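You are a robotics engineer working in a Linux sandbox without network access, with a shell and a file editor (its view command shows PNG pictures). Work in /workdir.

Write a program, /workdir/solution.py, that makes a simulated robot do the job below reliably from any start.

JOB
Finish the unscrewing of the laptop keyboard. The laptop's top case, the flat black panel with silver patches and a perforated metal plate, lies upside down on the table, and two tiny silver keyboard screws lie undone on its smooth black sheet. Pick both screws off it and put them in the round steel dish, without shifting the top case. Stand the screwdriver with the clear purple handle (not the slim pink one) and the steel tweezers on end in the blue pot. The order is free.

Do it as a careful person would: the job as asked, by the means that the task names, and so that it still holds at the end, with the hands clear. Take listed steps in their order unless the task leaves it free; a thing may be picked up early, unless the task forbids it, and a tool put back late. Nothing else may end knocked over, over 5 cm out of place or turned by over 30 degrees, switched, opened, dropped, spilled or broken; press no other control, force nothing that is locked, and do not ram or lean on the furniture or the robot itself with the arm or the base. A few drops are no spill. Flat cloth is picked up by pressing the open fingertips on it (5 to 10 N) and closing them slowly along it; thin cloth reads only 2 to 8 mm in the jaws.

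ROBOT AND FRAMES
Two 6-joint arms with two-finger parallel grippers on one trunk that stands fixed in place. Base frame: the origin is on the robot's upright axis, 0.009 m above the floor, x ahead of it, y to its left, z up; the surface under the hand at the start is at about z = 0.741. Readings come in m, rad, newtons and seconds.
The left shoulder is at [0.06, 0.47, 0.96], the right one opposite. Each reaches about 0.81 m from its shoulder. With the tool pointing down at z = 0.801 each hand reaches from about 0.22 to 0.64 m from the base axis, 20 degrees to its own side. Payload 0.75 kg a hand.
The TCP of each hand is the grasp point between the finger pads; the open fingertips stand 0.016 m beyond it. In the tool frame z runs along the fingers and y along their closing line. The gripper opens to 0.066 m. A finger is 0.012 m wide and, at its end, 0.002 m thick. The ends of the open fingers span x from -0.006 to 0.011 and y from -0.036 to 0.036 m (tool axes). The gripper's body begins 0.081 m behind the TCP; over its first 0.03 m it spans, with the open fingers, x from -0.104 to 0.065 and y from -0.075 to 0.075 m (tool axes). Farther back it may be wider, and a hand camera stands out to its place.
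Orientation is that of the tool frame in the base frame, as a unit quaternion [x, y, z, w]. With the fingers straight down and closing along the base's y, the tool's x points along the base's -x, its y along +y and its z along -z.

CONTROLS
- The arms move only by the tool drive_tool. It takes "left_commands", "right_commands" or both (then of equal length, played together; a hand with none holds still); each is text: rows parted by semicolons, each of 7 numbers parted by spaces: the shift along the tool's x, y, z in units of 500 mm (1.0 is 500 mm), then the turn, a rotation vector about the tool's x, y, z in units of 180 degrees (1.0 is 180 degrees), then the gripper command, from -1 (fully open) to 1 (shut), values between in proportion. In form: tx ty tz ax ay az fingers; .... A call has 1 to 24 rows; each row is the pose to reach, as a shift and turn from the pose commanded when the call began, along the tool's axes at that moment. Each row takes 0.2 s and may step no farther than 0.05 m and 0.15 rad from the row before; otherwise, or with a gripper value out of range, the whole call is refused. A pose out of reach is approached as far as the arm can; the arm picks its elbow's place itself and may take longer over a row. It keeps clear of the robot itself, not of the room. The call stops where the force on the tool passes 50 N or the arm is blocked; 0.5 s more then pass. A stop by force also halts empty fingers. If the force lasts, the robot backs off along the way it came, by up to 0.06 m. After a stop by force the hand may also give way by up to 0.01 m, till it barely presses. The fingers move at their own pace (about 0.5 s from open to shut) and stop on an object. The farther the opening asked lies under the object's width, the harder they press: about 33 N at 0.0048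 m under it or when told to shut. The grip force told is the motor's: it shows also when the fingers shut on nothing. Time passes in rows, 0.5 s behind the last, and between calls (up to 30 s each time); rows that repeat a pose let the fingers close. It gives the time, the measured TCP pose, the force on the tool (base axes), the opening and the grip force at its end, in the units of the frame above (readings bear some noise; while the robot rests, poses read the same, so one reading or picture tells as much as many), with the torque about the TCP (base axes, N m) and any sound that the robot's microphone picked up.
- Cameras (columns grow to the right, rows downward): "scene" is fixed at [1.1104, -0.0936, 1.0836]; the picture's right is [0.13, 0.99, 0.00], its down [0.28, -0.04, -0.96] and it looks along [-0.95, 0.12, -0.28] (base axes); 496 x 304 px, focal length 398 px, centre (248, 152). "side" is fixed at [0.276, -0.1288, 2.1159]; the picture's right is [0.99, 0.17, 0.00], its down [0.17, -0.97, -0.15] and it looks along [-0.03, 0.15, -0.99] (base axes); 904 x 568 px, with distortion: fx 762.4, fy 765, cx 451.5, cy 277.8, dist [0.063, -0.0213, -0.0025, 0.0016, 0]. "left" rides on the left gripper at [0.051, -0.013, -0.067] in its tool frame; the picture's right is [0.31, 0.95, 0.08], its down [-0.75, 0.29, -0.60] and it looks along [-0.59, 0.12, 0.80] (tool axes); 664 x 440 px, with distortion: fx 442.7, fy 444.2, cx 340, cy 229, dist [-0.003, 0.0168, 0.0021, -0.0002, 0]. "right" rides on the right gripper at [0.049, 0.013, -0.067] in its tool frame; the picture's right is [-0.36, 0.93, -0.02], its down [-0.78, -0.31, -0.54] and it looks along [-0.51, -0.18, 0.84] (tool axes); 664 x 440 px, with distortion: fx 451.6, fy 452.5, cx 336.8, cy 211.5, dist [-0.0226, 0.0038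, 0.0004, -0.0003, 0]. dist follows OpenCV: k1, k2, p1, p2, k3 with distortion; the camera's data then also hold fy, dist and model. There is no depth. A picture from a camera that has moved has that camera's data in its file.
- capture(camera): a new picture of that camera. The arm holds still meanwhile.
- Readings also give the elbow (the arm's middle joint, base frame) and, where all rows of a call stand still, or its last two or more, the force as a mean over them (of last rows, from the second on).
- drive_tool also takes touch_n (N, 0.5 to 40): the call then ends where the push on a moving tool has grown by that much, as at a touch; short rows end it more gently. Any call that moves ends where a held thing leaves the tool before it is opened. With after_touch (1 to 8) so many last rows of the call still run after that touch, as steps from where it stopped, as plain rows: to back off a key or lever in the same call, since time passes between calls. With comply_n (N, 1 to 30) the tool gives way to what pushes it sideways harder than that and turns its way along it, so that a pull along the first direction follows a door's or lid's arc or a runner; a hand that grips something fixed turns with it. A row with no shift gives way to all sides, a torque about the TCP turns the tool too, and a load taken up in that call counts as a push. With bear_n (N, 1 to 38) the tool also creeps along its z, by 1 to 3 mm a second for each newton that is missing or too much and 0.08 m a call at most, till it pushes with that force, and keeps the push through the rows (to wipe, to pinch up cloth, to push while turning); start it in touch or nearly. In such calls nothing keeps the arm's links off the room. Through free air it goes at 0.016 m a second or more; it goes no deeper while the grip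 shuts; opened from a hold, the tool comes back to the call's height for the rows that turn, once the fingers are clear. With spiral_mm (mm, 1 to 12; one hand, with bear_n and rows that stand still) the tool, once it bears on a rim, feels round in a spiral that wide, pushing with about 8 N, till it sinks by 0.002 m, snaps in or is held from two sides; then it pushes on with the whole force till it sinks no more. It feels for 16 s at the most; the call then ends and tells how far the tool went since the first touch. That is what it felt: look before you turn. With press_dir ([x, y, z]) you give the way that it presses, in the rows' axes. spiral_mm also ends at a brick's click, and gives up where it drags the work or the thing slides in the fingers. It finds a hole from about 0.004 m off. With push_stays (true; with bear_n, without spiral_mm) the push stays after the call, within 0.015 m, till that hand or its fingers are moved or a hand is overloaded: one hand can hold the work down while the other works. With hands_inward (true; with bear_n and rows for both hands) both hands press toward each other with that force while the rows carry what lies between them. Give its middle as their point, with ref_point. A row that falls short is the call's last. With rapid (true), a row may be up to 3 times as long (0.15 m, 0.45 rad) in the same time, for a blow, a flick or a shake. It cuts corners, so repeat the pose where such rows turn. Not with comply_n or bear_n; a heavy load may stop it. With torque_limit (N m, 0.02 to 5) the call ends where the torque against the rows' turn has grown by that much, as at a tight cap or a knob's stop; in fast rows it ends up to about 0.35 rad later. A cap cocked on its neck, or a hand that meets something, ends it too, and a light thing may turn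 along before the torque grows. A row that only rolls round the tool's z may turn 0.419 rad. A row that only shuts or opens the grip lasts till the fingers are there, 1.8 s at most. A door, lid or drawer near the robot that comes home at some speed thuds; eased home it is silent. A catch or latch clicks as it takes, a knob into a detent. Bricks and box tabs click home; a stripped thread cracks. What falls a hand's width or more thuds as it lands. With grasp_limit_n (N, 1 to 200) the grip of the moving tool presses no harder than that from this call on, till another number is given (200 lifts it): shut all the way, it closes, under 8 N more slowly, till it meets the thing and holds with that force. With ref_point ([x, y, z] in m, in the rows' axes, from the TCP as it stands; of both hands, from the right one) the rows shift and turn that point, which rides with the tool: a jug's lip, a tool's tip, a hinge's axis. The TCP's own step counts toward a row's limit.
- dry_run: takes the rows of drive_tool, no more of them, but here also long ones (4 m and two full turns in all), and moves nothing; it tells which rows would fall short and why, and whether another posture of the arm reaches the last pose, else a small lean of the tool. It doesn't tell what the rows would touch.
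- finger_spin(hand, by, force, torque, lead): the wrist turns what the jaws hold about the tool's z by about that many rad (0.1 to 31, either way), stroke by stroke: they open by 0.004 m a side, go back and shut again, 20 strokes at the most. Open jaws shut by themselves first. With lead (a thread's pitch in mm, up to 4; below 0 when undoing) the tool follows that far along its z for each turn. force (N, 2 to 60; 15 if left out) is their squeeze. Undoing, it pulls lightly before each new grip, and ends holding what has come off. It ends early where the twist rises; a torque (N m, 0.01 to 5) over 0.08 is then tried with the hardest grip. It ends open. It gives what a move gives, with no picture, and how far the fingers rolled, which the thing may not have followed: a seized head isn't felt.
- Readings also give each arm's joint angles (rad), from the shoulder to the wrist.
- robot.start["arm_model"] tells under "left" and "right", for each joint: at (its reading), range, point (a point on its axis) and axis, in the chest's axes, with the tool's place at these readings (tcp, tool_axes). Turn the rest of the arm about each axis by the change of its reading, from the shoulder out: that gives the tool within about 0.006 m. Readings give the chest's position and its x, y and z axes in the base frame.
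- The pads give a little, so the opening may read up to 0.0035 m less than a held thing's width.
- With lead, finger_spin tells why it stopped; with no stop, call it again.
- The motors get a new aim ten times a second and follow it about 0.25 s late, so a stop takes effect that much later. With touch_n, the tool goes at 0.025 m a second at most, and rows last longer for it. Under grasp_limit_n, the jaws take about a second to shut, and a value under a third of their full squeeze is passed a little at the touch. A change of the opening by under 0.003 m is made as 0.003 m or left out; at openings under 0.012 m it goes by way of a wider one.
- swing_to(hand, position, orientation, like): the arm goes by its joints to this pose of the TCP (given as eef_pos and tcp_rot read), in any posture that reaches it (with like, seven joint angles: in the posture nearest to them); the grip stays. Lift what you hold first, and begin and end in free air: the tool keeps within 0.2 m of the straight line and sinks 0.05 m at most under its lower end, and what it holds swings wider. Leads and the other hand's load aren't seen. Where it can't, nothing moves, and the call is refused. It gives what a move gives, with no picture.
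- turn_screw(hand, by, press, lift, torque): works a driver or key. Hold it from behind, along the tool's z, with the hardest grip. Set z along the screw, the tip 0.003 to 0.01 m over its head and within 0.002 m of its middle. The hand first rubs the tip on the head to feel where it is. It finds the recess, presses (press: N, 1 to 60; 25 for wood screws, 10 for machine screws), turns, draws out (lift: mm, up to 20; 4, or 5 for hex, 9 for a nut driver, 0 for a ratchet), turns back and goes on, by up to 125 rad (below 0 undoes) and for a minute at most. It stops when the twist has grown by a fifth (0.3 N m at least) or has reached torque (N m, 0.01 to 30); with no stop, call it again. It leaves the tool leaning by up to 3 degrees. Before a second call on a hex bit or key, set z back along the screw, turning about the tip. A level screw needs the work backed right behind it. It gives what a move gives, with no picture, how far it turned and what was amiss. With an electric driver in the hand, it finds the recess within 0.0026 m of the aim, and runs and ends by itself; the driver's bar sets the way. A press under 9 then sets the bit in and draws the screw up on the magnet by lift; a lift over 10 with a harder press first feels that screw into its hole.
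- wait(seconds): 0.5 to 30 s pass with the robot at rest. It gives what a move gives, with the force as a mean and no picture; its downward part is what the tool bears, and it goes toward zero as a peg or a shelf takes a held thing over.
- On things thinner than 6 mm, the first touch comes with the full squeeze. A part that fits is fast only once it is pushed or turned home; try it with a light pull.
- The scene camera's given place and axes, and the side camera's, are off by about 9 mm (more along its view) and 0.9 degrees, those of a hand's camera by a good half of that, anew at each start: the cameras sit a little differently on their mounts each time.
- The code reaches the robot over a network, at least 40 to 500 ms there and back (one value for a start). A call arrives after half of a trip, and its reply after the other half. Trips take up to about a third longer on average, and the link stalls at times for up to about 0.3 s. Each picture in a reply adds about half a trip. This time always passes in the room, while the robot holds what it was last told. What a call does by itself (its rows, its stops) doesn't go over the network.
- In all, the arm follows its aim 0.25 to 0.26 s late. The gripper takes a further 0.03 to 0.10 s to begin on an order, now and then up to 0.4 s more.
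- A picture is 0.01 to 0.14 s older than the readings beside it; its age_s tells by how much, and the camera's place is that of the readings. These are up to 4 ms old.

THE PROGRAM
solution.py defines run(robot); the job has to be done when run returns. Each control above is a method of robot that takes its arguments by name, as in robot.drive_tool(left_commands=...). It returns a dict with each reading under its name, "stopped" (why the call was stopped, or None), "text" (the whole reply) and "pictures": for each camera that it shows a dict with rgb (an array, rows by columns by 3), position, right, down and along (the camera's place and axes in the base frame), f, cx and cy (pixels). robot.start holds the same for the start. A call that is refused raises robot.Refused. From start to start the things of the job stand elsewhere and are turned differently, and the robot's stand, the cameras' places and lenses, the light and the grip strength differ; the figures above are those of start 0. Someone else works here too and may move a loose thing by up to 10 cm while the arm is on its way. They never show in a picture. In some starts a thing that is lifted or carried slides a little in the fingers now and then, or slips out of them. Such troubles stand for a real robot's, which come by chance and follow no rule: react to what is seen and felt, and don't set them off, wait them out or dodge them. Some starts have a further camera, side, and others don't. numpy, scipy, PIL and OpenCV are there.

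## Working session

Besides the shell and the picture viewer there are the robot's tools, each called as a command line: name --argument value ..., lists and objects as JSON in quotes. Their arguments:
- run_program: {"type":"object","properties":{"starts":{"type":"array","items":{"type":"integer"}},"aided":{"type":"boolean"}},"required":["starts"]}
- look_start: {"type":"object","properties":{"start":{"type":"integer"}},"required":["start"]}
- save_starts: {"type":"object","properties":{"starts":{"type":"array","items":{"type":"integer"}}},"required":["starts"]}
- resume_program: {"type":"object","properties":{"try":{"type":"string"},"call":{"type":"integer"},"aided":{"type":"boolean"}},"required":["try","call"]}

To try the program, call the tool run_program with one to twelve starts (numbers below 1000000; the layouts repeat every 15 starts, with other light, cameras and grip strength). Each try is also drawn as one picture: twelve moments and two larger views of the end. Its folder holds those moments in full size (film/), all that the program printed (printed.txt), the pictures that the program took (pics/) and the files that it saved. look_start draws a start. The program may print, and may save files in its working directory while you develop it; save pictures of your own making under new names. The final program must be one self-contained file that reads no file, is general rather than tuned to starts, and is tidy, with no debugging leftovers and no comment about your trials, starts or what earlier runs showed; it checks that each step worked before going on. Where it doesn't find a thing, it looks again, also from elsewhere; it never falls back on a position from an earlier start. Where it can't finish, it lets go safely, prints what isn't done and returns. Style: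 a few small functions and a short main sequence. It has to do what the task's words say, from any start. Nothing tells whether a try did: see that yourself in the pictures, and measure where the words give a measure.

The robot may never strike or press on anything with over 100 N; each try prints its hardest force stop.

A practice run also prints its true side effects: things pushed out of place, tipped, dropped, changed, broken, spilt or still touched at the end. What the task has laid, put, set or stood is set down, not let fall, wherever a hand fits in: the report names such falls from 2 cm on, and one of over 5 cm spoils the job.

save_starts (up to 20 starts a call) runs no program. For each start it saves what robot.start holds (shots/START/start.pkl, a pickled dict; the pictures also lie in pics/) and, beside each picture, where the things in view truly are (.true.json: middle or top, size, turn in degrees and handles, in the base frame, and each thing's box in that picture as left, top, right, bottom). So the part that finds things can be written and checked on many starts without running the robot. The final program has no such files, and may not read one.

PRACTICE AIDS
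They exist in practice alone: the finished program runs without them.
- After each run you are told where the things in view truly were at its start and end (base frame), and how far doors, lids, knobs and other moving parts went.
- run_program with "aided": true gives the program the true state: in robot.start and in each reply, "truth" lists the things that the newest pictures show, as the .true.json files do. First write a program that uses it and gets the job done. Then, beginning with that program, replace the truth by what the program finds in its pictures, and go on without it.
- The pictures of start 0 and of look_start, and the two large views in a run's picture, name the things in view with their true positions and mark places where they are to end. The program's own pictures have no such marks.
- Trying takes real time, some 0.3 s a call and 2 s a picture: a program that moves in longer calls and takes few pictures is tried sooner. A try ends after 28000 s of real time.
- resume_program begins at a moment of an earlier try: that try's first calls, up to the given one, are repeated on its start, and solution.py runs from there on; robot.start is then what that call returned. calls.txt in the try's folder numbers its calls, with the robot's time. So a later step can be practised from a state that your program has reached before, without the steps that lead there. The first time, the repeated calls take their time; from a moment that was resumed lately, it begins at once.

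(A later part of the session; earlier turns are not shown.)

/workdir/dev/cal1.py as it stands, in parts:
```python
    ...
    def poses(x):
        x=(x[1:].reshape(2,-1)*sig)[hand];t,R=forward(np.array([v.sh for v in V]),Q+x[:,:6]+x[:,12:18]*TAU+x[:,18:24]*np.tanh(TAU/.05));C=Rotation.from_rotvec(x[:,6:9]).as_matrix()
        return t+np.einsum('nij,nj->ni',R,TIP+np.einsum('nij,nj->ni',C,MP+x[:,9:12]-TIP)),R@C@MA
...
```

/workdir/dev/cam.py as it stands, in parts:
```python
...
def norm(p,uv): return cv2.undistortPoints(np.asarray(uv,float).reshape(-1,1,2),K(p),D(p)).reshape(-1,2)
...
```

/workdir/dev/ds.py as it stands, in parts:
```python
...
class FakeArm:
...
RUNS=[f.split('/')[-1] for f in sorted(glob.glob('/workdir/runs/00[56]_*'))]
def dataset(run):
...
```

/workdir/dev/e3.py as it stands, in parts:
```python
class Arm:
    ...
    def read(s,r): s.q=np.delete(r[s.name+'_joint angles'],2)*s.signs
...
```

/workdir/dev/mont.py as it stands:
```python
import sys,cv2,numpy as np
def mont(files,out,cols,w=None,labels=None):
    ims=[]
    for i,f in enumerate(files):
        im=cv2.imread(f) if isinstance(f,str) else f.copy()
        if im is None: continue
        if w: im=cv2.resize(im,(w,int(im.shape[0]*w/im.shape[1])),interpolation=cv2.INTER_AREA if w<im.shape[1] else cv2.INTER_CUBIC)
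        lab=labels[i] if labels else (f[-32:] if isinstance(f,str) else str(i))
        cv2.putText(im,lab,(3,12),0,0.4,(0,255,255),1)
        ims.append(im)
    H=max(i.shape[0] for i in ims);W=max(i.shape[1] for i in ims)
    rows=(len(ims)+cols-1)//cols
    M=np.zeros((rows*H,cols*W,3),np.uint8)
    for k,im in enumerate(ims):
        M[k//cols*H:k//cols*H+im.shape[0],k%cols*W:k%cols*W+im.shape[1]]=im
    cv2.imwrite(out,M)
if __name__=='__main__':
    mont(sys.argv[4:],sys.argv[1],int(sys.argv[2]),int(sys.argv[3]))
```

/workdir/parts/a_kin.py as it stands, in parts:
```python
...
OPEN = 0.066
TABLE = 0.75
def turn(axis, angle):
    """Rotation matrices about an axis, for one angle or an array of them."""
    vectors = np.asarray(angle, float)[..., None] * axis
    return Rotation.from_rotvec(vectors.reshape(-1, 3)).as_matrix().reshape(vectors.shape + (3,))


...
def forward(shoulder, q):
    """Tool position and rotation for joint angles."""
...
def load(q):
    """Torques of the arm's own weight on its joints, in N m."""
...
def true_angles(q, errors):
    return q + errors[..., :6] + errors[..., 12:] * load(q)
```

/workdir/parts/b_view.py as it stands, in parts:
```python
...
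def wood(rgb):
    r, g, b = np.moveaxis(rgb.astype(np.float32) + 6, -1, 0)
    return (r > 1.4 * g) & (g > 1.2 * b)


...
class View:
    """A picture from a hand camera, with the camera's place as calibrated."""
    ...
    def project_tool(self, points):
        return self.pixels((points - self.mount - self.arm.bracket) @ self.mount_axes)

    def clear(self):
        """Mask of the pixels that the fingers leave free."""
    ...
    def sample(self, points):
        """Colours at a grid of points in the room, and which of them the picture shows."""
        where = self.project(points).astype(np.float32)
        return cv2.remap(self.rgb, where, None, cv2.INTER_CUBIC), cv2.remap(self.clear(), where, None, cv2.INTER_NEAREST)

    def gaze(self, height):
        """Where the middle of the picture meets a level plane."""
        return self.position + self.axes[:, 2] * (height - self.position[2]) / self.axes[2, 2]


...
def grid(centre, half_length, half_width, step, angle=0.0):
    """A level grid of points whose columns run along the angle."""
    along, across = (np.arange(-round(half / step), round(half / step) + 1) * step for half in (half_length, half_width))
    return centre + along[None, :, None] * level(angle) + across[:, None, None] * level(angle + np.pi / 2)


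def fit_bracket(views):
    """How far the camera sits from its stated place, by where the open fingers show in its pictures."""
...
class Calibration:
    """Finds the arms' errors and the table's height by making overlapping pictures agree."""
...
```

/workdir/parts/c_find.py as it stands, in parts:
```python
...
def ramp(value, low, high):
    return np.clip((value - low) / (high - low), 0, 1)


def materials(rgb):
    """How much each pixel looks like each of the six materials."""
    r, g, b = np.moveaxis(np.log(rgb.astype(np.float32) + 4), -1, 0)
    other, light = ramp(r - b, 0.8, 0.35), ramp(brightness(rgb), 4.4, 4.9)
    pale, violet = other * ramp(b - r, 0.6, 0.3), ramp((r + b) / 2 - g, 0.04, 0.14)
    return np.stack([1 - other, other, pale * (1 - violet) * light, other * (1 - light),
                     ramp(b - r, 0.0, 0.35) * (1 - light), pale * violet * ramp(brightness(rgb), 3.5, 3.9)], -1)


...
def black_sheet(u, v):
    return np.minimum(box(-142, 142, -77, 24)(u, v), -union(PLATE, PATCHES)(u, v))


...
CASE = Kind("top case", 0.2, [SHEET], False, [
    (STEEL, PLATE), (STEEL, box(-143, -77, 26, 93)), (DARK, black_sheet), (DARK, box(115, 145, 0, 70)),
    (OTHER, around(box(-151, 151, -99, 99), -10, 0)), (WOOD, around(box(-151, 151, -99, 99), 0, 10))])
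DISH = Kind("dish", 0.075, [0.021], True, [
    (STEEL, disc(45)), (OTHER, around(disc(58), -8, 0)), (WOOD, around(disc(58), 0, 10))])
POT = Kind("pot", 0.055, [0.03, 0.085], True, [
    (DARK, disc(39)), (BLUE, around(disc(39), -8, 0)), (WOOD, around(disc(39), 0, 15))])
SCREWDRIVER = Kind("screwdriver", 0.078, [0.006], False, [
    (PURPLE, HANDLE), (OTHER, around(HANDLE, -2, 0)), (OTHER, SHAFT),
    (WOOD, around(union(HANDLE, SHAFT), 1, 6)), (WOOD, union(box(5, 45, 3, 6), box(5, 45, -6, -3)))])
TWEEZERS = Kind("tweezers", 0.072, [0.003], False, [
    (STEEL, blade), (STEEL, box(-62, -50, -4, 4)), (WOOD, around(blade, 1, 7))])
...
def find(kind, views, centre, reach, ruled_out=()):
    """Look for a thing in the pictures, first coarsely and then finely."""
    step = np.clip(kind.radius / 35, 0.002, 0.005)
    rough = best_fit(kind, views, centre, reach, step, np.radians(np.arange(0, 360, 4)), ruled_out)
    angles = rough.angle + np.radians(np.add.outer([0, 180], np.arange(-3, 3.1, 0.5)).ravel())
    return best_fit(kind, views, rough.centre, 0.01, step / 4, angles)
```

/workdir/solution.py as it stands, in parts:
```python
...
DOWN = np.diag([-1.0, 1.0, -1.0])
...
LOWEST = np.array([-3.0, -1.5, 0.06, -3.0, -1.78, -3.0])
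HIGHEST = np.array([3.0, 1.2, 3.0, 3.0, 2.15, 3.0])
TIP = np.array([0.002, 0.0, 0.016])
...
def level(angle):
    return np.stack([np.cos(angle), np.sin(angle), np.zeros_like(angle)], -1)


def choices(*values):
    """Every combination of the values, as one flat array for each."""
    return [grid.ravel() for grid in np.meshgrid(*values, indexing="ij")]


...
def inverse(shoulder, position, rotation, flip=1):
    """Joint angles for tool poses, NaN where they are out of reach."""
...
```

View /workdir/v/a.png

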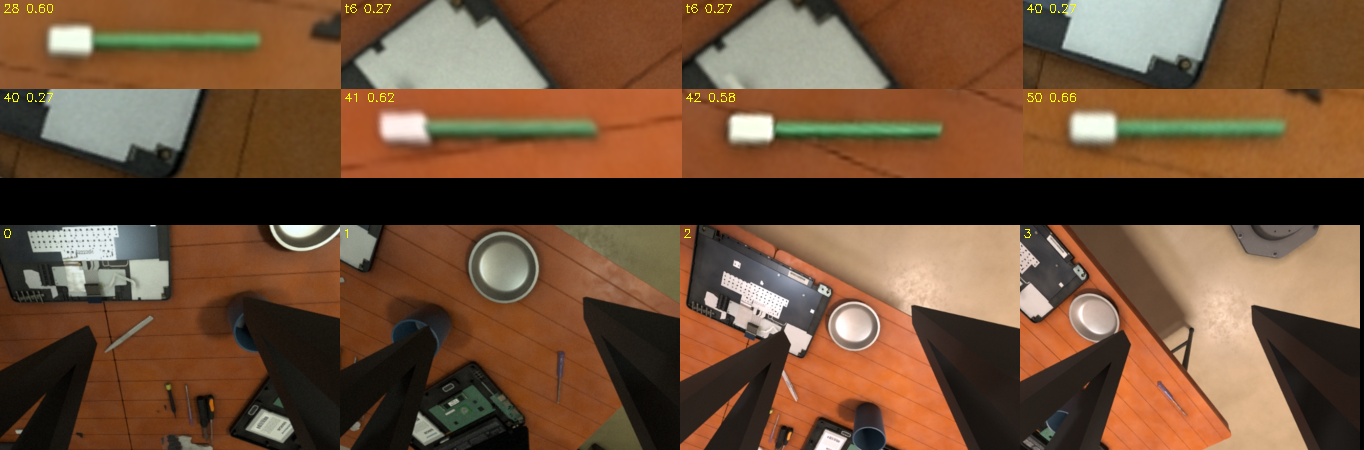

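```bash
cd /workdir && python - <<'EOF'
s=open('parts/c_find.py').read()
s=s.replace('''    pale, violet = other * ramp(b - r, 0.6, 0.3), ramp((r + b) / 2 - g, 0.04, 0.14)
''','''    green = g - (r + b) / 2
    pale, violet = other * ramp(b - r, 0.6, 0.3) * ramp(green, 0.25, 0.12), ramp(green, -0.04, -0.14)
''')
s+='''

def speck_map(view, points):
    """How well each point stands out from all of its surroundings as a speck of a screw's size."""
    rgb, seen = view.sample(points)
    light = np.uint8(80 * (np.log(rgb[..., 2] + 15.0) - 2.7))
    odd = cv2.GaussianBlur(np.float32(cv2.absdiff(light, cv2.medianBlur(light, 31))) / 80, (0, 0), 2.5)
    ring = np.uint8(abs(np.hypot(*np.mgrid[-13:14, -13:14]) - 12) < 0.8)
    return np.where(cv2.erode(seen, np.ones((25, 25))), odd - 1.5 * cv2.dilate(odd, ring), np.nan)
'''
open('parts/c_find.py','w').write(s)
EOF
cat > dev/t3.py <<'EOF'
from ds import *
ims=[];lab=[]
for run in RUNS:
    V,T,S,table=dataset(run);W=[v for v in V if v.aim=='laptop top case'];c=np.array(T['laptop top case']['centre']);c[2]=table
    f=find(CASE,[v for v in V if not v.aim],c,.03);G=grid(f.centre+Z*(SHEET+.003),.15,.1,.0004,f.angle);u,vv,_=np.moveaxis(grid(0,150,100,.4),-1,0);ok=black_sheet(u,vv)>3;o=[]
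    for v in W:
        m=speck_map(v,G);m=np.where(ok,np.nan_to_num(m),0);pk=[]
        for k in range(3):
            i=np.unravel_index(m.argmax(),m.shape);pk.append((m[i],u[i],vv[i]));m[np.linalg.norm(G-G[i],axis=-1)<.006]=0
            if k<2 and len(o)<3: ims.append(v.sample(grid(G[i],.008,.008,.0002))[0][...,::-1]);lab.append('%s %.2f'%(run[-2:],pk[-1][0]))
        o.append('%.2f %.2f %.2f |'%tuple(p[0] for p in pk))
    print(run[-2:],*o,np.round(sorted([((np.array(s)-c)@turn(Z,np.radians(T['laptop top case']['yaw'])))[:2].tolist() for s in S]),3).ravel()*1000)
mont(ims,'/workdir/v/a.png',18,labels=lab)
EOF
cd dev; python t3.py
```

```text
28 0.42 0.38 0.01 | 0.45 0.37 0.00 | 0.37 0.32 0.00 | 0.48 0.47 0.01 | 0.44 0.01 0.01 | 0.43 0.03 0.01 | [-90. -63. -30. -70.]
t6 0.36 0.36 0.02 | 0.36 0.29 0.10 | 0.46 0.40 0.16 | [-91. -64. -32. -68.]
40 0.34 0.04 0.01 | 0.36 0.22 0.01 | 0.32 0.22 0.04 | [-93. -57. -25. -75.]
41 0.43 0.35 0.08 | 0.37 0.05 0.03 | 0.36 0.29 0.07 | [-93. -59. -28. -73.]
42 0.36 0.26 0.04 | 0.39 0.38 0.04 | 0.39 0.34 0.05 | 0.43 0.43 0.01 | 0.45 0.44 0.08 | 0.44 0.41 0.12 | [-92. -66. -32. -65.]
44 0.38 0.26 0.02 | 0.35 0.28 0.03 | 0.34 0.25 0.03 | 0.40 0.30 0.08 | 0.41 0.32 0.04 | 0.39 0.30 0.00 | [-86. -58. -31. -75.]
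45 0.46 0.37 0.01 | 0.42 0.39 0.00 | 0.41 0.39 0.03 | 0.39 0.34 0.00 | [-89. -55. -29. -66.]
46 0.48 0.47 0.00 | 0.49 0.48 0.01 | 0.44 0.43 0.15 | 0.39 0.37 0.11 | 0.43 0.42 0.04 | 0.45 0.34 0.27 | [-94. -61. -29. -69.]
47 0.44 0.39 0.00 | 0.44 0.40 0.00 | 0.34 0.12 0.01 | 0.38 0.20 0.04 | 0.38 0.38 0.05 | 0.40 0.34 0.10 | [-86. -61. -33. -74.]
48 0.33 0.25 0.01 | 0.35 0.29 0.01 | 0.36 0.01 0.00 | [-91. -55. -27. -75.]
49 0.41 0.39 0.02 | 0.45 0.36 0.04 | 0.42 0.36 0.00 | 0.43 0.39 0.01 | 0.48 0.44 0.03 | 0.50 0.50 0.03 | [-87. -58. -34. -67.]
50 0.47 0.36 0.01 | 0.44 0.43 0.00 | 0.51 0.36 0.00 | 0.42 0.42 0.02 | 0.44 0.40 0.02 | 0.40 0.02 0.02 | [-92. -64. -33. -74.]
52 0.38 0.36 0.02 | 0.45 0.33 0.04 | 0.41 0.41 0.03 | 0.42 0.38 0.03 | [-90. -63. -30. -68.]
53 0.32 0.28 0.02 | 0.42 0.41 0.02 | 0.44 0.04 0.01 | 0.43 0.43 0.03 | [-88. -58. -33. -68.]
```

View /workdir/v/a.png

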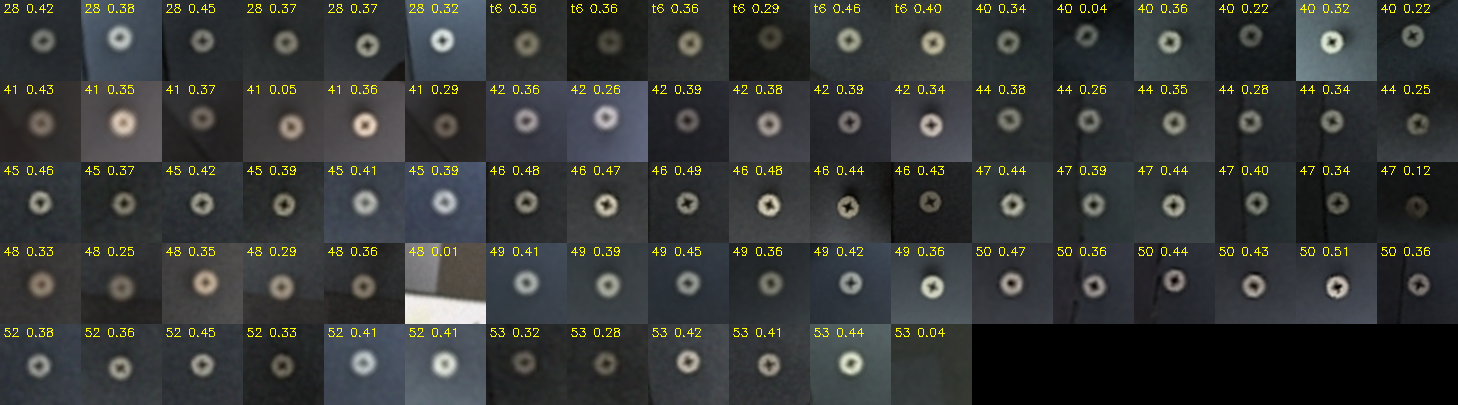

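```bash
cd /workdir/dev && python - <<'EOF'
from ds import *
np.set_printoptions(precision=1)
D=[];E=[]
for run in RUNS:
    L=logs.load(run,False);prev={}
    for (n,kw,r),(n2,_,r2) in zip(L,L[1:]):
        if n=='swing_to' and n2=='wait':
            a=FakeArm(kw['hand']);q=np.delete(r2[a.name+'_joint angles'],2)*a.signs;c=np.delete(kw['like'],2)*a.signs
            E.append(forward(a.shoulder,q)[0]-r2[a.name+'_eef_pos'])
            if a.name in prev: D.append((q-c,c-prev[a.name],load(c)))
            prev[a.name]=c
print({k:v for k,v in r2.items() if k not in('truth','last','text','pictures')});print(L[-1][2]['t'],len(L))
print(np.mean(E,0)*1000,np.std(E,0)*1000)
D=np.array(D)
for j in range(6):
    m=abs(D[:,1,j])>.08;s=np.sign(D[m,1,j]);t=D[m,2,j];A=np.c_[np.ones(m.sum()),t,-s,-s*abs(t)];x=np.linalg.lstsq(A,D[m,0,j]*1000,rcond=None)[0];print(j,m.sum(),x,np.std(A@x-D[m,0,j]*1000).round(1))
EOF
```

```text
{'stopped': None, 't': 177.8, 'left_eef_pos': [0.2742, 0.4702, 1.0993], 'left_tcp_rot': [0.001, 1.0, -0.001, 0.011], 'left_ft_force': [9.5, -0.5, 8.9], 'left_mean force': [10.34, -1.3, 9.1], 'left_ft_torque': [0.03, 0.41, 0.01], 'left_width': 0.0659, 'left_gripper_force': 0.0, 'left_joint angles': [-0.003, -0.483, 0.0, 1.901, 0.002, 1.702, -0.005], 'left_elbow': [-0.0269, 0.4699, 1.2531], 'right_eef_pos': [0.2762, -0.47, 1.0993], 'right_tcp_rot': [0.0, 1.0, 0.0, 0.014], 'right_ft_force': [11.6, 2.1, 5.9], 'right_mean force': [11.58, 1.59, 6.39], 'right_ft_torque': [-0.14, -0.41, -0.05], 'right_width': 0.0659, 'right_gripper_force': 0.0, 'right_joint angles': [0.0, -0.48, 0.0, 1.899, 0.0, 1.696, -0.002], 'right_elbow': [-0.0261, -0.47, 1.254], 'chest position': [-0.0, 0.0001, 0.96], 'chest axes': [[1.0, 0.0, 0.0], [0.0, 1.0, 0.0], [0.0, 0.0, 1.0]]}
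177.8 127
[-0.1  0.  -0.2] [0.3 0.3 0.3]
0 453 [0.  0.  2.5 0. ] 1.4
1 434 [2.2 2.9 9.4 1.3] 2.7
2 479 [ 7.5 -0.2  9.8 -0.8] 4.7
3 278 [0.1 4.9 1.6 1.5] 2.4
4 344 [-0.6  2.2  3.1  0.8] 3.5
5 301 [-0.   0.   3.3  0. ] 3.3
```

```bash
cd /workdir && python - <<'EOF'
s=open('parts/c_find.py').read()
s=s[:s.index('def speck_map')]+'''def specks(views, centre, half_length, half_width, angle=0.0, region=None):
    """Bright spots of a screw head's size that the pictures agree on, the clearest first."""
    step, scores = 0.00025, []
    points = grid(centre, half_length, half_width, step, angle)
    ring = np.uint8(abs(np.hypot(*np.mgrid[-17:18, -17:18]) - 16) < 0.7)
    for view in views:
        rgb, seen = view.sample(points)
        light = np.log(rgb[..., 2] + np.float32(15))
        head = cv2.filter2D(light, -1, ramp(np.hypot(*np.mgrid[-10:11, -10:11]), 10, 5) / 183.2)
        rim = cv2.dilate(cv2.GaussianBlur(light, (0, 0), 2), ring)
        scores.append(np.ma.array(head - rim, mask=cv2.erode(seen, np.ones((25, 25))) == 0))
    score = np.ma.median(np.ma.stack(scores), 0).filled(0)
    if region:
        score *= region(*np.moveaxis(1000 * grid(0, half_length, half_width, step)[..., :2], -1, 0)) > 0
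    found = []
    while score.max() > 0.1:
        found.append(points[np.unravel_index(score.argmax(), score.shape)])
        score[np.linalg.norm(points - found[-1], axis=-1) < 0.005] = 0
    return found
'''
open('parts/c_find.py','w').write(s)
import numpy as np
print(np.clip((np.hypot(*np.mgrid[-10:11,-10:11])-10)/-5,0,1).sum())
EOF
cat > parts/d_arm.py <<'EOF'


# ---------------------------------------------------------------- moving an arm

class Failed(Exception):
    """A step did not work."""


def friction(q):
    return np.array([0.0025, 0.0094, 0.0065, 0.002, 0.003, 0.003]) + [0, 0.0013, 0, 0.0015, 0.0008, 0] * abs(load(q))


def sag(q):
    return np.array([0, 0.002, 0.0065, 0, 0, 0]) + [0, 0.003, 0, 0.005, 0.002, 0] * load(q)


class Arm:
    def __init__(self, robot, name):
        mirror = -1 if name == "left" else 1
        self.robot, self.name = robot, name
        self.signs, self.shoulder = np.array([mirror, 1, 1, mirror, 1, mirror]), np.array([0.06, -0.47 * mirror, 0.96])
        self.errors, self.bracket, self.trim = np.zeros(len(SPREAD)), np.zeros(3), np.zeros(6)
        self.read(robot.start)
        self.aim, self.opening, self.last_view = self.q, OPEN, None

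    def read(self, reply):
        self.q = np.delete(reply[f"{self.name}_joint angles"], 2) * self.signs
        self.width, self.height = reply[f"{self.name}_width"], reply[f"{self.name}_eef_pos"][2]

    def pose(self, q=None):
        """Where the fingertips truly are, and how the hand is turned."""
        position, rotation = forward(self.shoulder, true_angles(self.q if q is None else q, self.errors))
        return position + rotation @ TIP, rotation

    def solve(self, tip, rotation, flip=1):
        """Joint readings that put the fingertips there, NaN where none do."""
        q = wanted = inverse(self.shoulder, tip - rotation @ TIP, rotation, flip)
        for _ in range(3):
            q = np.nan_to_num(q)
            q = q + wanted - true_angles(q, self.errors)
        return np.where(((q > LOWEST) & (q < HIGHEST)).all(-1, keepdims=True), q, np.nan)

    def snap(self):
        self.last_view = View(self.robot.capture(camera=self.name)["pictures"][self.name], self)
        return self.last_view

    def swing(self, q):
        position, rotation = forward(self.shoulder, q - sag(q))
        reply = self.robot.swing_to(hand=self.name, position=position.tolist(), like=np.insert(q * self.signs, 2, 0).tolist(),
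                                    orientation=Rotation.from_matrix(rotation).as_quat().tolist())
        self.read(self.robot.wait(seconds=0.7))
        self.aim, self.trim = self.q if reply["stopped"] else q - sag(q), np.zeros(6)
        if reply["stopped"]:
            raise Failed(reply["stopped"])

    def drive(self, aims, **options):
        """Send joint aims as rows of tool poses."""
        origin, axes = forward(self.shoulder, self.aim)
        positions, rotations = forward(self.shoulder, np.array(aims))
        rows = np.column_stack([(positions - origin) @ axes / 0.5, Rotation.from_matrix(axes.T @ rotations).as_rotvec() / np.pi,
                                np.full(len(aims), 1 - 2 * self.opening / OPEN)])
        options[f"{self.name}_commands"] = "; ".join(" ".join(f"{value:.6f}" for value in row) for row in rows)
        reply = self.robot.drive_tool(**options)
        self.read(reply)
        self.aim = self.q if reply["stopped"] else aims[-1]
        if reply["stopped"]:
            raise Failed(reply["stopped"])

    def grip(self, opening, force=200):
        self.opening = opening
        self.drive([self.aim] * 6, grasp_limit_n=force)

    def line(self, start, end, rows):
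        """Joint readings along a straight move, and the aims that make up for sag and friction on it."""
        share = np.linspace(0, 1, rows + 1)
        twist = Rotation.from_matrix(start[1].T @ end[1]).as_rotvec()
        path = self.solve(start[0] + np.outer(share, end[0] - start[0]), start[1] @ turn(twist, share), np.sign(self.q[4]))
        if np.isnan(path).any():
            raise Failed("a move is out of reach")
        way = np.clip(np.gradient(path, axis=0) * rows / 0.002, -1, 1)
        return path, path - sag(path) + way * friction(path)

    def glide(self, tip, rotation, stride=0.008):
        """Move the fingertips in a straight line."""
        rows = int(np.clip(np.linalg.norm(tip - self.pose()[0]) / stride, 3, 22))
        path, aims = self.line(self.pose(), (tip, rotation), rows)
        self.drive(np.vstack([aims, aims[-1]]) + self.trim)
        return path[-1] - self.q

    def touch_down(self, tip, rotation, above=0.01, below=0.008):
        """Lower the fingertips a millimetre at a time until they stop following. Tells whether they did."""
        path, aims = self.line((tip + above * Z, rotation), (tip - below * Z, rotation), round((above + below) / 0.001))
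        self.trim += self.glide(tip + above * Z, rotation)
        heights = [np.inf, self.height]
        for q, aim in zip(path[1:], aims[1:]):
            self.drive([aim + self.trim])
            heights.append(self.height)
            trace('step', (self.pose()[0] - tip) * 1000, (q - self.q) * 1000)
            if heights[-3] - heights[-1] < 0.0006:
                return True
            if heights[-2] - heights[-1] > 0.0007:
                self.trim += 0.4 * (q - self.q)
        return False
EOF
cat > parts/e_bench.py <<'EOF'


# ---------------------------------------------------------------- the bench: what lies where, and safe ways over it

BODY = np.vstack([np.column_stack(choices([-0.104, -0.05, 0, 0.065], [-0.075, -0.025, 0.025, 0.075], [-0.081, -0.111])),
                  np.column_stack(choices([-0.04, 0.04], [-0.04, 0.04], [-0.16, -0.23]))])
RAISED = [-0.3, 1.6]
SWEEP = [[-0.1, 1.5, 0, 2.05, 0], [0.3, 1.05, 0, 2.0, 0], [0.3, 1.05, 0, 1.7, 0]]
KINDS = CASE, DISH, POT, SCREWDRIVER, TWEEZERS


def table_points(picture):
    """Points of the table top that the fixed camera shows."""
    rows, columns = np.multiply(8, np.nonzero(wood(cv2.GaussianBlur(picture["rgb"], (0, 0), 2)[::8, ::8])))
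    rays = (np.outer(columns - picture["cx"], picture["right"]) + np.outer(rows - picture["cy"], picture["down"])) / picture["f"]
    rays = rays[rays[:, 2] + picture["along"][2] < -0.05] + picture["along"]
    return picture["position"] + rays * (TABLE - picture["position"][2]) / rays[:, 2:]


def cheapest(cost, complaint):
    if not np.isfinite(cost).any():
        raise Failed(complaint)
    return np.nanargmin(cost)


class Bench:
    def __init__(self, robot):
        self.robot, self.arms = robot, [Arm(robot, "left"), Arm(robot, "right")]
        self.calibration, self.things = Calibration(self.arms), {}

    def at(self, point, height=0.0):
        """The point at a height over the table."""
        return point * [1, 1, 0] + Z * (self.calibration.table + height)

    def clearance(self, points):
        """The least distance of sets of points from the table with its low things, the pot and the trunk."""
        height = points[..., 2] - self.calibration.table
        gap = np.minimum(height - 0.025, (abs(points - [0, 0, 0.8]) - [0.18, 0.6, 0.035]).max(-1))
        if POT.name in self.things:
            apart = np.linalg.norm((points - self.things[POT.name].centre)[..., :2], axis=-1)
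            gap = np.minimum(gap, np.maximum(apart - 0.04, height - 0.085))
        return gap.min(-1)

    def room(self, tip, rotation, points=BODY):
        return self.clearance(tip[..., None, :] + (points - TIP) @ np.swapaxes(rotation, -1, -2))

    def travel(self, arm, q):
        """Swing to a posture, by way of a raised one if the direct way is low."""
        tip, rotation = arm.pose(np.linspace(arm.q, q, 25))
        room = self.room(tip, rotation, np.vstack([BODY, TIP]))
        if room.min() < min(0.15, room[0] - 0.005, room[-1] - 0.005) or (room.min() < 0.15 and abs(q - arm.q).max() > 0.6):
            for low in (arm.q, q):
                arm.swing(np.r_[low[0], RAISED, low[3:]])
        arm.swing(q)

    def park(self, arm):
        self.travel(arm, np.r_[0, RAISED, 0, 1.7, 0])

    def survey(self, start=0):
        """Sweep both hand cameras over the table and find everything."""
        table, views = table_points(self.robot.start["pictures"]["scene"]), []
        for arm in self.arms:
            self.park(arm)
        for arm in self.arms:
            own = []
            for index, angle in enumerate(np.radians(np.arange(start - 140, 81, 9)) * arm.signs[0]):
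                if (np.linalg.norm((table - arm.shoulder - 0.5 * level(angle))[:, :2], axis=1) < 0.15).sum() > 1:
                    arm.swing(np.r_[angle, SWEEP[index % 3]])
                    own.append(arm.snap())
            self.park(arm)
            if own:
                arm.bracket = fit_bracket(own)
            views += own
        for view in views:
            self.calibration.add(view)
        self.calibration.solve()
        gazes = np.array([view.gaze(self.calibration.table) for view in views])
        for kind in KINDS:
            self.things[kind.name] = find(kind, views, (gazes.min(0) + gazes.max(0)) / 2, np.ptp(gazes, axis=0).max() / 2 + 0.1)

    def look(self, arm, points, distance, unlike=()):
        """A picture of the points from as nearly above as the arm manages, and from elsewhere than the given ones."""
        model, centre = arm.last_view or arm.snap(), points.mean(0)
        tilt, heading, spin, far = choices(np.arange(0, 0.9, 0.14), *[np.radians(np.arange(0, 360, 30))] * 2, [1, 1.3])
        mount, sight = model.mount + arm.bracket, model.mount_axes @ [0, -0.15, 1]
        upright = Rotation.align_vectors([Z, Y], [sight, Y], [100, 1])[0].as_matrix()
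        rotation = turn(Z, heading) @ turn(Y, tilt) @ turn(Z, spin) @ DOWN @ upright
        eye = centre - distance * far[:, None] * (rotation @ sight)
        tip = eye + rotation @ (TIP - mount)
        q = arm.solve(tip, rotation)
        pixels = model.project_tool((points - tip[:, None]) @ rotation + TIP)
        hidden = 1 - map_coordinates(model.clear(), pixels.T[::-1], order=0).mean(0)
        cost = 10 * hidden + tilt + far + 0.15 * abs(q - arm.q).sum(1)
        cost[(self.room(tip, rotation, np.vstack([BODY, TIP])) < 0.06) | (q[:, 2] < 0.45) | (q[:, 4] < 0.2)] = np.inf
        for view in unlike:
            cost += 2 * ramp(np.linalg.norm(eye - view.position, axis=1), 0.45 * distance, 0)
        self.travel(arm, q[cheapest(cost, "no place to look from")])
        return arm.snap()
EOF
cat > dev/x1.py <<'EOF'

def trace(*a): print('%.0f' % REC.t, *[np.round(x, 2) if isinstance(x, (np.ndarray, float)) else x for x in a])
def run(robot):
    B = Bench(robot); B.survey()
    for k, f in B.things.items(): trace(k, f.centre * 1000, np.degrees(f.angle), f.score)
    case = B.things[CASE.name]; arm = min(B.arms, key=lambda a: np.linalg.norm(a.shoulder - case.centre))
    c = B.at(case.centre + turn(Z, case.angle) @ [-.03, -.05, 0], SHEET); V = []
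    for k in range(3):
        V.append(B.look(arm, grid(c, .1, .03, .03, case.angle).reshape(-1, 3), .26, V)); B.calibration.add(V[-1])
    B.calibration.solve(); case = find(CASE, B.calibration.views, B.at(case.centre), .02)
    S = specks(V, B.at(case.centre, SHEET + .003), .15, .1, case.angle, lambda u, v: black_sheet(u, v) - 2 + 4 * (v < -70)); trace(np.array(S) * 1000, np.array([s['centre'] for s in robot.screws]) * 1000)
    for n, s in enumerate(S[:2]):
        d = B.things[DISH.name].centre
        R = turn(Z, np.arctan2(*(s - arm.shoulder)[1::-1])) @ DOWN
        B.travel(arm, arm.solve(s + .06 * Z, R)); arm.grip(.016)
        arm.trim += arm.glide(s + .02 * Z, R); v = arm.snap(); s2 = specks([v], s, .012, .012); trace('hover', (np.array(s2) - s) @ R * 1000)
        ok = arm.touch_down(B.at(s, SHEET), R); tip = arm.pose()[0]; v = arm.snap()
        s2 = specks([v], tip + .003 * Z, .012, .012); trace('touch', ok, [(x - tip) @ R * 1000 for x in s2])
        arm.grip(0, [8, 200][n]); trace('width', arm.width * 1000, (arm.pose()[0] - tip) * 1000); arm.snap()
        arm.glide(tip + .04 * Z, R, .004); trace('width', arm.width * 1000); arm.snap(); trace([x['centre'] for x in robot.screws], robot.T['laptop top case'])
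        tilt = np.arange(0, .8, .05); az = np.arctan2(*(d - arm.shoulder)[1::-1]); Rs = turn(Z, az) @ turn(Y, -tilt) @ DOWN
        q = arm.solve(B.at(d, .07), Rs); i = cheapest(tilt + np.where(q[:, 2] > .6, 0, np.inf), 'dish'); B.travel(arm, q[i]); arm.snap()
        ok = arm.touch_down(B.at(d, .003), Rs[i]); trace('dish', ok, (arm.pose()[0][2] - tip[2] + SHEET) * 1000, arm.width * 1000)
        arm.glide(arm.pose()[0] + .002 * Z, Rs[i]); arm.grip(.016); arm.glide(B.at(d, .07), Rs[i]); arm.grip(OPEN); arm.snap()
    B.park(arm)
EOF
cat parts/*.py dev/x1.py dev/wrap.py > solution.py
```

```text
183.23374705062218
```

run_program --starts '[0,41]' --aided true

```text
start 0: the program ran to its end; ended at 235 s after 177 calls; force stops 0; side effects: none; picture: runs/007_start0/film.png
truly, at the start (base frame, m): steel screw dish middle [0.303, 0.1, 0.752], turned -54.0 degrees; clear purple screwdriver middle [0.244, 0.242, 0.746], turned -50.0 degrees; blue tool pot middle [0.48, 0.105, 0.784], turned -110.0 degrees; steel tweezers middle [0.521, -0.175, 0.742], turned -3.0 degrees; old laptop keyboard middle [0.336, -0.203, 0.744], turned -84.0 degrees; touchpad ribbon fold middle [0.389, -0.127, 0.751], turned to -0.0 degrees (shut 0.0, open 80.0); keyboard ribbon fold middle [0.415, -0.181, 0.757], turned to -1.6 degrees (shut 0.0, open 80.0); keyboard ribbon end middle [0.43, -0.177, 0.762], turned to -0.0 degrees (shut 0.0, open 80.0); touchpad ribbon end middle [0.4, -0.108, 0.756], turned to -0.0 degrees (shut 0.0, open 80.0); laptop top case middle [0.343, -0.201, 0.745], turned -84.0 degrees; keyboard ribbon root middle [0.405, -0.184, 0.752], turned to -1.8 degrees (shut 0.0, open 80.0); silver foil tape middle [0.371, -0.22, 0.747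], turned to -0.0 degrees (shut 0.0, open 150.0); touchpad ribbon root middle [0.402, -0.152, 0.749], turned to -0.5 degrees (shut 0.0, open 80.0); tweezer leaf middle [0.516, -0.175, 0.746], turned to -0.0 degrees (shut 0.0, open 3.0); right laptop speaker middle [0.579, 0.163, 0.748], turned -91.0 degrees; left laptop speaker middle [0.588, 0.283, 0.748], turned -91.0 degrees
truly, at the end (base frame, m): steel screw dish middle [0.303, 0.1, 0.752], turned -54.0 degrees; clear purple screwdriver middle [0.244, 0.242, 0.746], turned -50.0 degrees; blue tool pot middle [0.48, 0.105, 0.784], turned -110.0 degrees; steel tweezers middle [0.521, -0.175, 0.742], turned -3.0 degrees
truly, parts that move: touchpad ribbon fold turns from 0 (shut) to 80 (open) degrees: -0 at the start, -0.3 to -0 on the way, -0.3 at the end; keyboard ribbon fold turns from 0 (shut) to 80 (open) degrees: -1.6 at the start, -2.3 to -1.6 on the way, -2.3 at the end; keyboard ribbon end turns from 0 (shut) to 80 (open) degrees: -0 at the start, -0 to -0 on the way, -0 at the end; touchpad ribbon end turns from 0 (shut) to 80 (open) degrees: -0 at the start, -0 to -0 on the way, -0 at the end; keyboard ribbon root turns from 0 (shut) to 80 (open) degrees: -1.8 at the start, -2 to -1.8 on the way, -2 at the end; silver foil tape turns from 0 (shut) to 150 (open) degrees: -0 at the start, -0 to -0 on the way, -0 at the end; touchpad ribbon root turns from 0 (shut) to 80 (open) degrees: -0.5 at the start, -0.9 to -0.5 on the way, -0.9 at the end; tweezer leaf turns from 0 (shut) to 3 (open) degrees: -0 at the start, -0 to -0 on the way, -0 at the end

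start 41: the program ran to its end; ended at 190 s after 148 calls; force stops 0; side effects: none; picture: runs/007_start41/film.png
truly, at the start (base frame, m): steel screw dish middle [0.539, -0.503, 0.77], turned 44.0 degrees; clear purple screwdriver middle [0.723, -0.276, 0.764], turned 49.0 degrees; blue tool pot middle [0.801, -0.524, 0.802], turned -101.0 degrees; steel tweezers middle [0.657, -0.718, 0.76], turned 6.0 degrees; old laptop keyboard middle [0.423, -0.702, 0.762], turned -130.0 degrees
truly, at the end (base frame, m): steel screw dish middle [0.541, -0.503, 0.77], turned 44.0 degrees; clear purple screwdriver middle [0.723, -0.276, 0.764], turned 49.0 degrees; blue tool pot middle [0.801, -0.524, 0.802], turned -101.0 degrees; steel tweezers middle [0.657, -0.718, 0.76], turned 6.0 degrees; old laptop keyboard middle [0.423, -0.702, 0.762], turned -130.0 degrees
truly, parts that move: silver foil tape turns from 0 (shut) to 150 (open) degrees: -0 at the start, -0 to -0 on the way, -0 at the end; keyboard ribbon root turns from 0 (shut) to 80 (open) degrees: -1.8 at the start, -1.9 to -1.8 on the way, -1.9 at the end; keyboard ribbon fold turns from 0 (shut) to 80 (open) degrees: -1.6 at the start, -1.7 to -1.6 on the way, -1.7 at the end; keyboard ribbon end turns from 0 (shut) to 80 (open) degrees: -0 at the start, -0.1 to -0 on the way, -0.1 at the end; touchpad ribbon root turns from 0 (shut) to 80 (open) degrees: -0.5 at the start, -0.6 to -0.5 on the way, -0.6 at the end; touchpad ribbon fold turns from 0 (shut) to 80 (open) degrees: -0 at the start, -0.1 to -0 on the way, -0.1 at the end; touchpad ribbon end turns from 0 (shut) to 80 (open) degrees: -0 at the start, -0 to -0 on the way, -0 at the end; tweezer leaf turns from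 0 (shut) to 3 (open) degrees: -0 at the start, -0 to -0 on the way, -0 at the end
```

```bash
cd /workdir && grep -v '^ *$' runs/007_start0/printed.txt | cut -c1-200; echo; grep -v '^ *$' runs/007_start41/printed.txt | cut -c1-200 | head -60; python dev/mont.py v/a.png 4 400 $(ls runs/007_start0/pics/*.png | tail -12)
```

```text
69 top case [ 342.32 -202.45  740.94] 276.5 0.43
69 dish [303.39  98.27 740.94] 0.0 0.7
69 pot [477.07 104.55 740.94] 0.0 0.25
69 screwdriver [243.37 241.28 740.94] 310.0 0.47
69 tweezers [ 520.4  -175.76  740.94] 357.0 0.88
107 [[ 278.73 -119.25  748.9 ]
 [ 273.77 -179.45  748.9 ]] [[ 279. -118.  748.]
 [ 274. -179.  748.]]
123 hover [[-0.93  0.87  0.  ]]
126 step [-0.53 -0.14  8.76] [-0.62 -1.12  1.03 -0.78 -2.85  1.76]
127 step [-0.62 -0.3   7.52] [-0.62 -1.77  1.15 -0.78 -3.32  1.76]
128 step [-0.61 -0.28  6.68] [-0.62 -1.41  1.25 -0.78 -3.78  1.76]
128 step [-0.94 -0.81  5.45] [-0.62 -2.05  1.34 -0.78 -6.23  1.76]
130 step [0.09 0.83 5.42] [-0.62  0.32  1.43 -0.78  0.32  1.76]
130 step [0.54 1.56 5.21] [-0.62  2.69  0.5  -0.78  3.88  1.76]
131 step [0.78 1.94 4.38] [-0.62  3.07  0.56 -0.78  5.44  1.76]
132 step [-0.23  0.34  0.65] [-0.62 -3.54  0.61 -0.78  3.01 -2.24]
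133 step [ 0.4  -0.05  0.65] [-0.62 -1.15  0.65  4.22  0.58 -3.24]
134 step [0.74 0.5  0.65] [-0.62  1.24  0.68  4.22  1.16 -5.24]
134 touch True [array([16.1353,  3.196 , -3.    ])]
137 width 3.8 [ 0.59 -0.62 -0.41]
140 width 3.8
140 [[0.28, -0.119, 0.79]] {'name': 'laptop top case', 'centre': [0.343, -0.201, 0.745], 'size': [0.302, 0.198, 0.008], 'yaw': -84.0, 'tilt': 0, 'foot_top_z': [0.741, 0.749]}
154 step [-2.19 -3.12  3.33] [ -1.67   1.24 -20.98   1.23   9.45  -3.24]
155 step [-2.15 -3.02  2.96] [ -1.67  -1.12 -13.84   1.23   2.68  -3.24]
156 step [-1.89 -2.41  2.64] [-1.67 -4.48 -4.73  1.23 -3.08 -3.24]
157 step [-0.3  -1.92  2.78] [ 2.33 -2.82 -4.64 -4.77  0.18  1.76]
158 step [ 0.07 -2.08  2.78] [ 2.33 -1.15 -4.58 -2.77 -1.55  1.76]
158 dish True 5.13 3.8
180 hover [[-0.6   0.44  0.  ]
 [13.49  0.62  0.  ]]
183 step [-0.12  0.97  9.43] [-2.32  1.09  0.24  1.22  1.74 -0.24]
184 step [0.01 1.15 9.07] [-2.32  2.79  0.36  1.22  0.93 -0.24]
185 step [-0.47  0.49  7.63] [-2.32  1.49  0.47  1.22 -1.88 -0.24]
186 step [-0.25  0.9   6.54] [-0.32  1.2   0.57 -4.78  0.31  6.76]
187 step [-0.48  0.58  5.09] [-0.32 -0.08  0.66 -4.78 -0.49  6.76]
188 step [ 0.41 -0.05  4.  ] [ 2.68 -0.36  0.73 -4.78 -0.28  8.76]
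189 step [ 0.41 -0.04  3.28] [ 2.68  0.37  0.8  -4.78 -1.07  8.76]
190 step [ 0.17 -0.37  1.83] [ 2.68 -0.9   0.85 -4.78 -1.85  8.76]
190 step [ 0.54 -0.1   0.74] [ 1.68 -1.16  0.89 -0.78  0.37 -5.24]
191 step [ 0.29 -0.44  0.02] [ 1.68 -0.42  0.92 -0.78 -2.4  -5.24]
192 step [ 0.23 -0.39 -0.71] [-0.32  0.33  0.94  4.22 -3.16 -5.24]
193 step [ 0.49 -0.05 -0.71] [-0.32  3.09  0.95  4.22 -3.92 -5.24]
193 touch True []
196 width 3.2 [-0.21  0.15 -0.  ]
199 width 3.2
199 [[0.275, -0.178, 0.789]] {'name': 'laptop top case', 'centre': [0.341, -0.199, 0.745], 'size': [0.302, 0.198, 0.008], 'yaw': -84.0, 'tilt': 0, 'foot_top_z': [0.741, 0.749]}
213 step [-1.12 -1.12  6.62] [-1.67 -2.76 -1.98  2.23 -1.55 -2.24]
214 step [-1.37 -1.7   4.77] [-1.67 -4.12 -1.84  2.23 -3.32 -2.24]
215 step [-0.98 -2.4   2.92] [ 0.33 -6.48  0.27 -0.77 -6.08 -0.24]
216 step [ 0.24 -2.69  2.95] [ 2.33 -4.82  0.36 -0.77 -6.82  1.76]
217 step [ 0.24 -2.69  2.95] [ 2.33 -3.15  0.42 -0.77 -8.55  1.76]
217 dish True 6.66 3.2

60 top case [ 429.1  -698.26  758.5 ] 231.5 0.47
60 dish [ 536.6 -493.8  758.5] 0.0 0.79
60 pot [ 799.1  -510.26  758.5 ] 0.0 0.07
60 screwdriver [ 716.6  -265.35  758.5 ] 50.0 0.35
60 tweezers [ 660.37 -707.37  758.5 ] 6.0 0.86
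86 [[ 443.13 -589.02  769.62]
 [ 390.81 -629.49  769.62]] [[ 444. -597.  766.]
 [ 391. -637.  766.]]
103 hover [[-0.31 -0.16  0.  ]]
106 step [-0.37 -0.46  9.45] [ 3.81  2.37 -2.35 -6.4   1.58  8.74]
107 step [-0.69 -0.36  8.03] [ 3.81  1.67 -3.01 -6.4   1.94  8.74]
108 step [-1.04 -0.25  7.23] [ 3.81  1.97 -2.68 -6.4  -0.7   8.74]
108 step [-1.53 -0.1   5.22] [ 3.81 -0.71 -2.37 -6.4  -1.33  8.74]
109 step [-1.85  1.26  2.81] [ 0.81 -4.4  -2.06 -6.4  -1.95  8.74]
110 step [-1.77  0.67  2.41] [-3.19 -3.07 -1.77  7.6  -2.58 -7.26]
111 step [-2.02  1.16  1.61] [-4.19 -2.74 -1.49  7.6  -5.19 -7.26]
112 step [-1.92  1.94 -0.  ] [-4.19 -4.41 -1.21  2.6  -4.8  -5.26]
113 step [ 0.26  0.96 -0.03] [-4.19 -2.06 -0.95  4.59  3.59 -5.26]
114 step [ 0.88  0.77 -0.04] [-4.19  0.29 -0.7   4.59  3.99 -5.26]
114 touch True []
116 width 3.7 [0. 0. 0.]
120 width 3.7
120 [[0.449, -0.598, 0.808], [0.391, -0.637, 0.766]] {'name': 'laptop top case', 'centre': [0.429, -0.706, 0.763], 'size': [0.302, 0.198, 0.008], 'yaw': -130.0, 'tilt': 0, 'foot_top_z': [0.759, 0.768]
127 step [-0.49 -0.01  7.18] [-0.89 -3.35 -0.87  2.6   2.21 -2.26]
128 step [-0.49 -0.01  7.18] [-0.89 -1.43 -0.55  2.6  -0.03 -2.26]
129 step [-0.85  0.36  6.23] [-0.89 -1.5  -0.24  0.6  -2.27 -2.26]
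130 step [-0.84  0.53  6.23] [-0.89  0.43  0.06 -0.4  -4.5   1.74]
130 step [-0.58  0.52  5.27] [-0.89  0.37  0.34 -0.4  -3.73  1.74]
131 step [-0.72  0.53  3.83] [-0.89 -0.69  0.62 -0.4  -3.95  1.74]
132 step [-0.34 -0.45  3.83] [ 1.11  1.26  0.88 -0.4  -4.17  1.74]
133 step [-0.5  -0.44  2.87] [ 1.11  1.22  1.13 -0.4  -5.38  1.74]
134 step [-0.03 -0.46  1.91] [ 1.11  1.18  1.38 -0.4  -3.59  1.74]
135 step [-0.03 -0.46  1.91] [ 1.11  3.15  1.61 -0.4  -5.79  1.74]
136 step [ 0.42 -0.49  1.42] [ 1.11  4.13  1.82 -0.4  -4.98  1.74]
136 dish True 4.46 3.7
152 hover [[0.55 0.57 0.  ]]
154 step [-2.77  0.32  7.42] [  0.75   1.15 -10.05   4.59   7.32 -11.26]
155 step [-3.74  0.46  5.6 ] [ 0.75 -1.33 -9.71  6.59  4.46 -7.26]
156 step [-3.34  0.27  5.79] [ 0.75  1.2  -8.37  6.59  1.59 -7.26]
157 step [-2.22  0.13  4.38] [-0.25 -2.27 -4.05  6.59  0.73 -7.26]
157 touch True [array([ 0.9772,  2.0267, -3.    ])]
160 width 0.0 [ 0.39 -0.19 -0.01]
163 width 0.0
163 [[0.391, -0.637, 0.766]] {'name': 'laptop top case', 'centre': [0.429, -0.706, 0.763], 'size': [0.302, 0.198, 0.008], 'yaw': -130.0, 'tilt': 0, 'foot_top_z': [0.759, 0.768]}
170 step [-1.35 -0.58  7.65] [ 1.11 -1.35 -2.87  0.6   0.21  2.74]
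171 step [-2.1  -0.54  5.75] [ 1.11 -3.43 -2.55  0.6  -2.03  2.74]
172 step [-2.1  -0.54  5.75] [ 1.11 -1.5  -2.24  0.6  -4.27  2.74]
173 step [-1.03 -0.59  5.73] [ 1.11  0.43 -1.94  0.6  -1.5   2.74]
173 dish True 4.36 0.0
```

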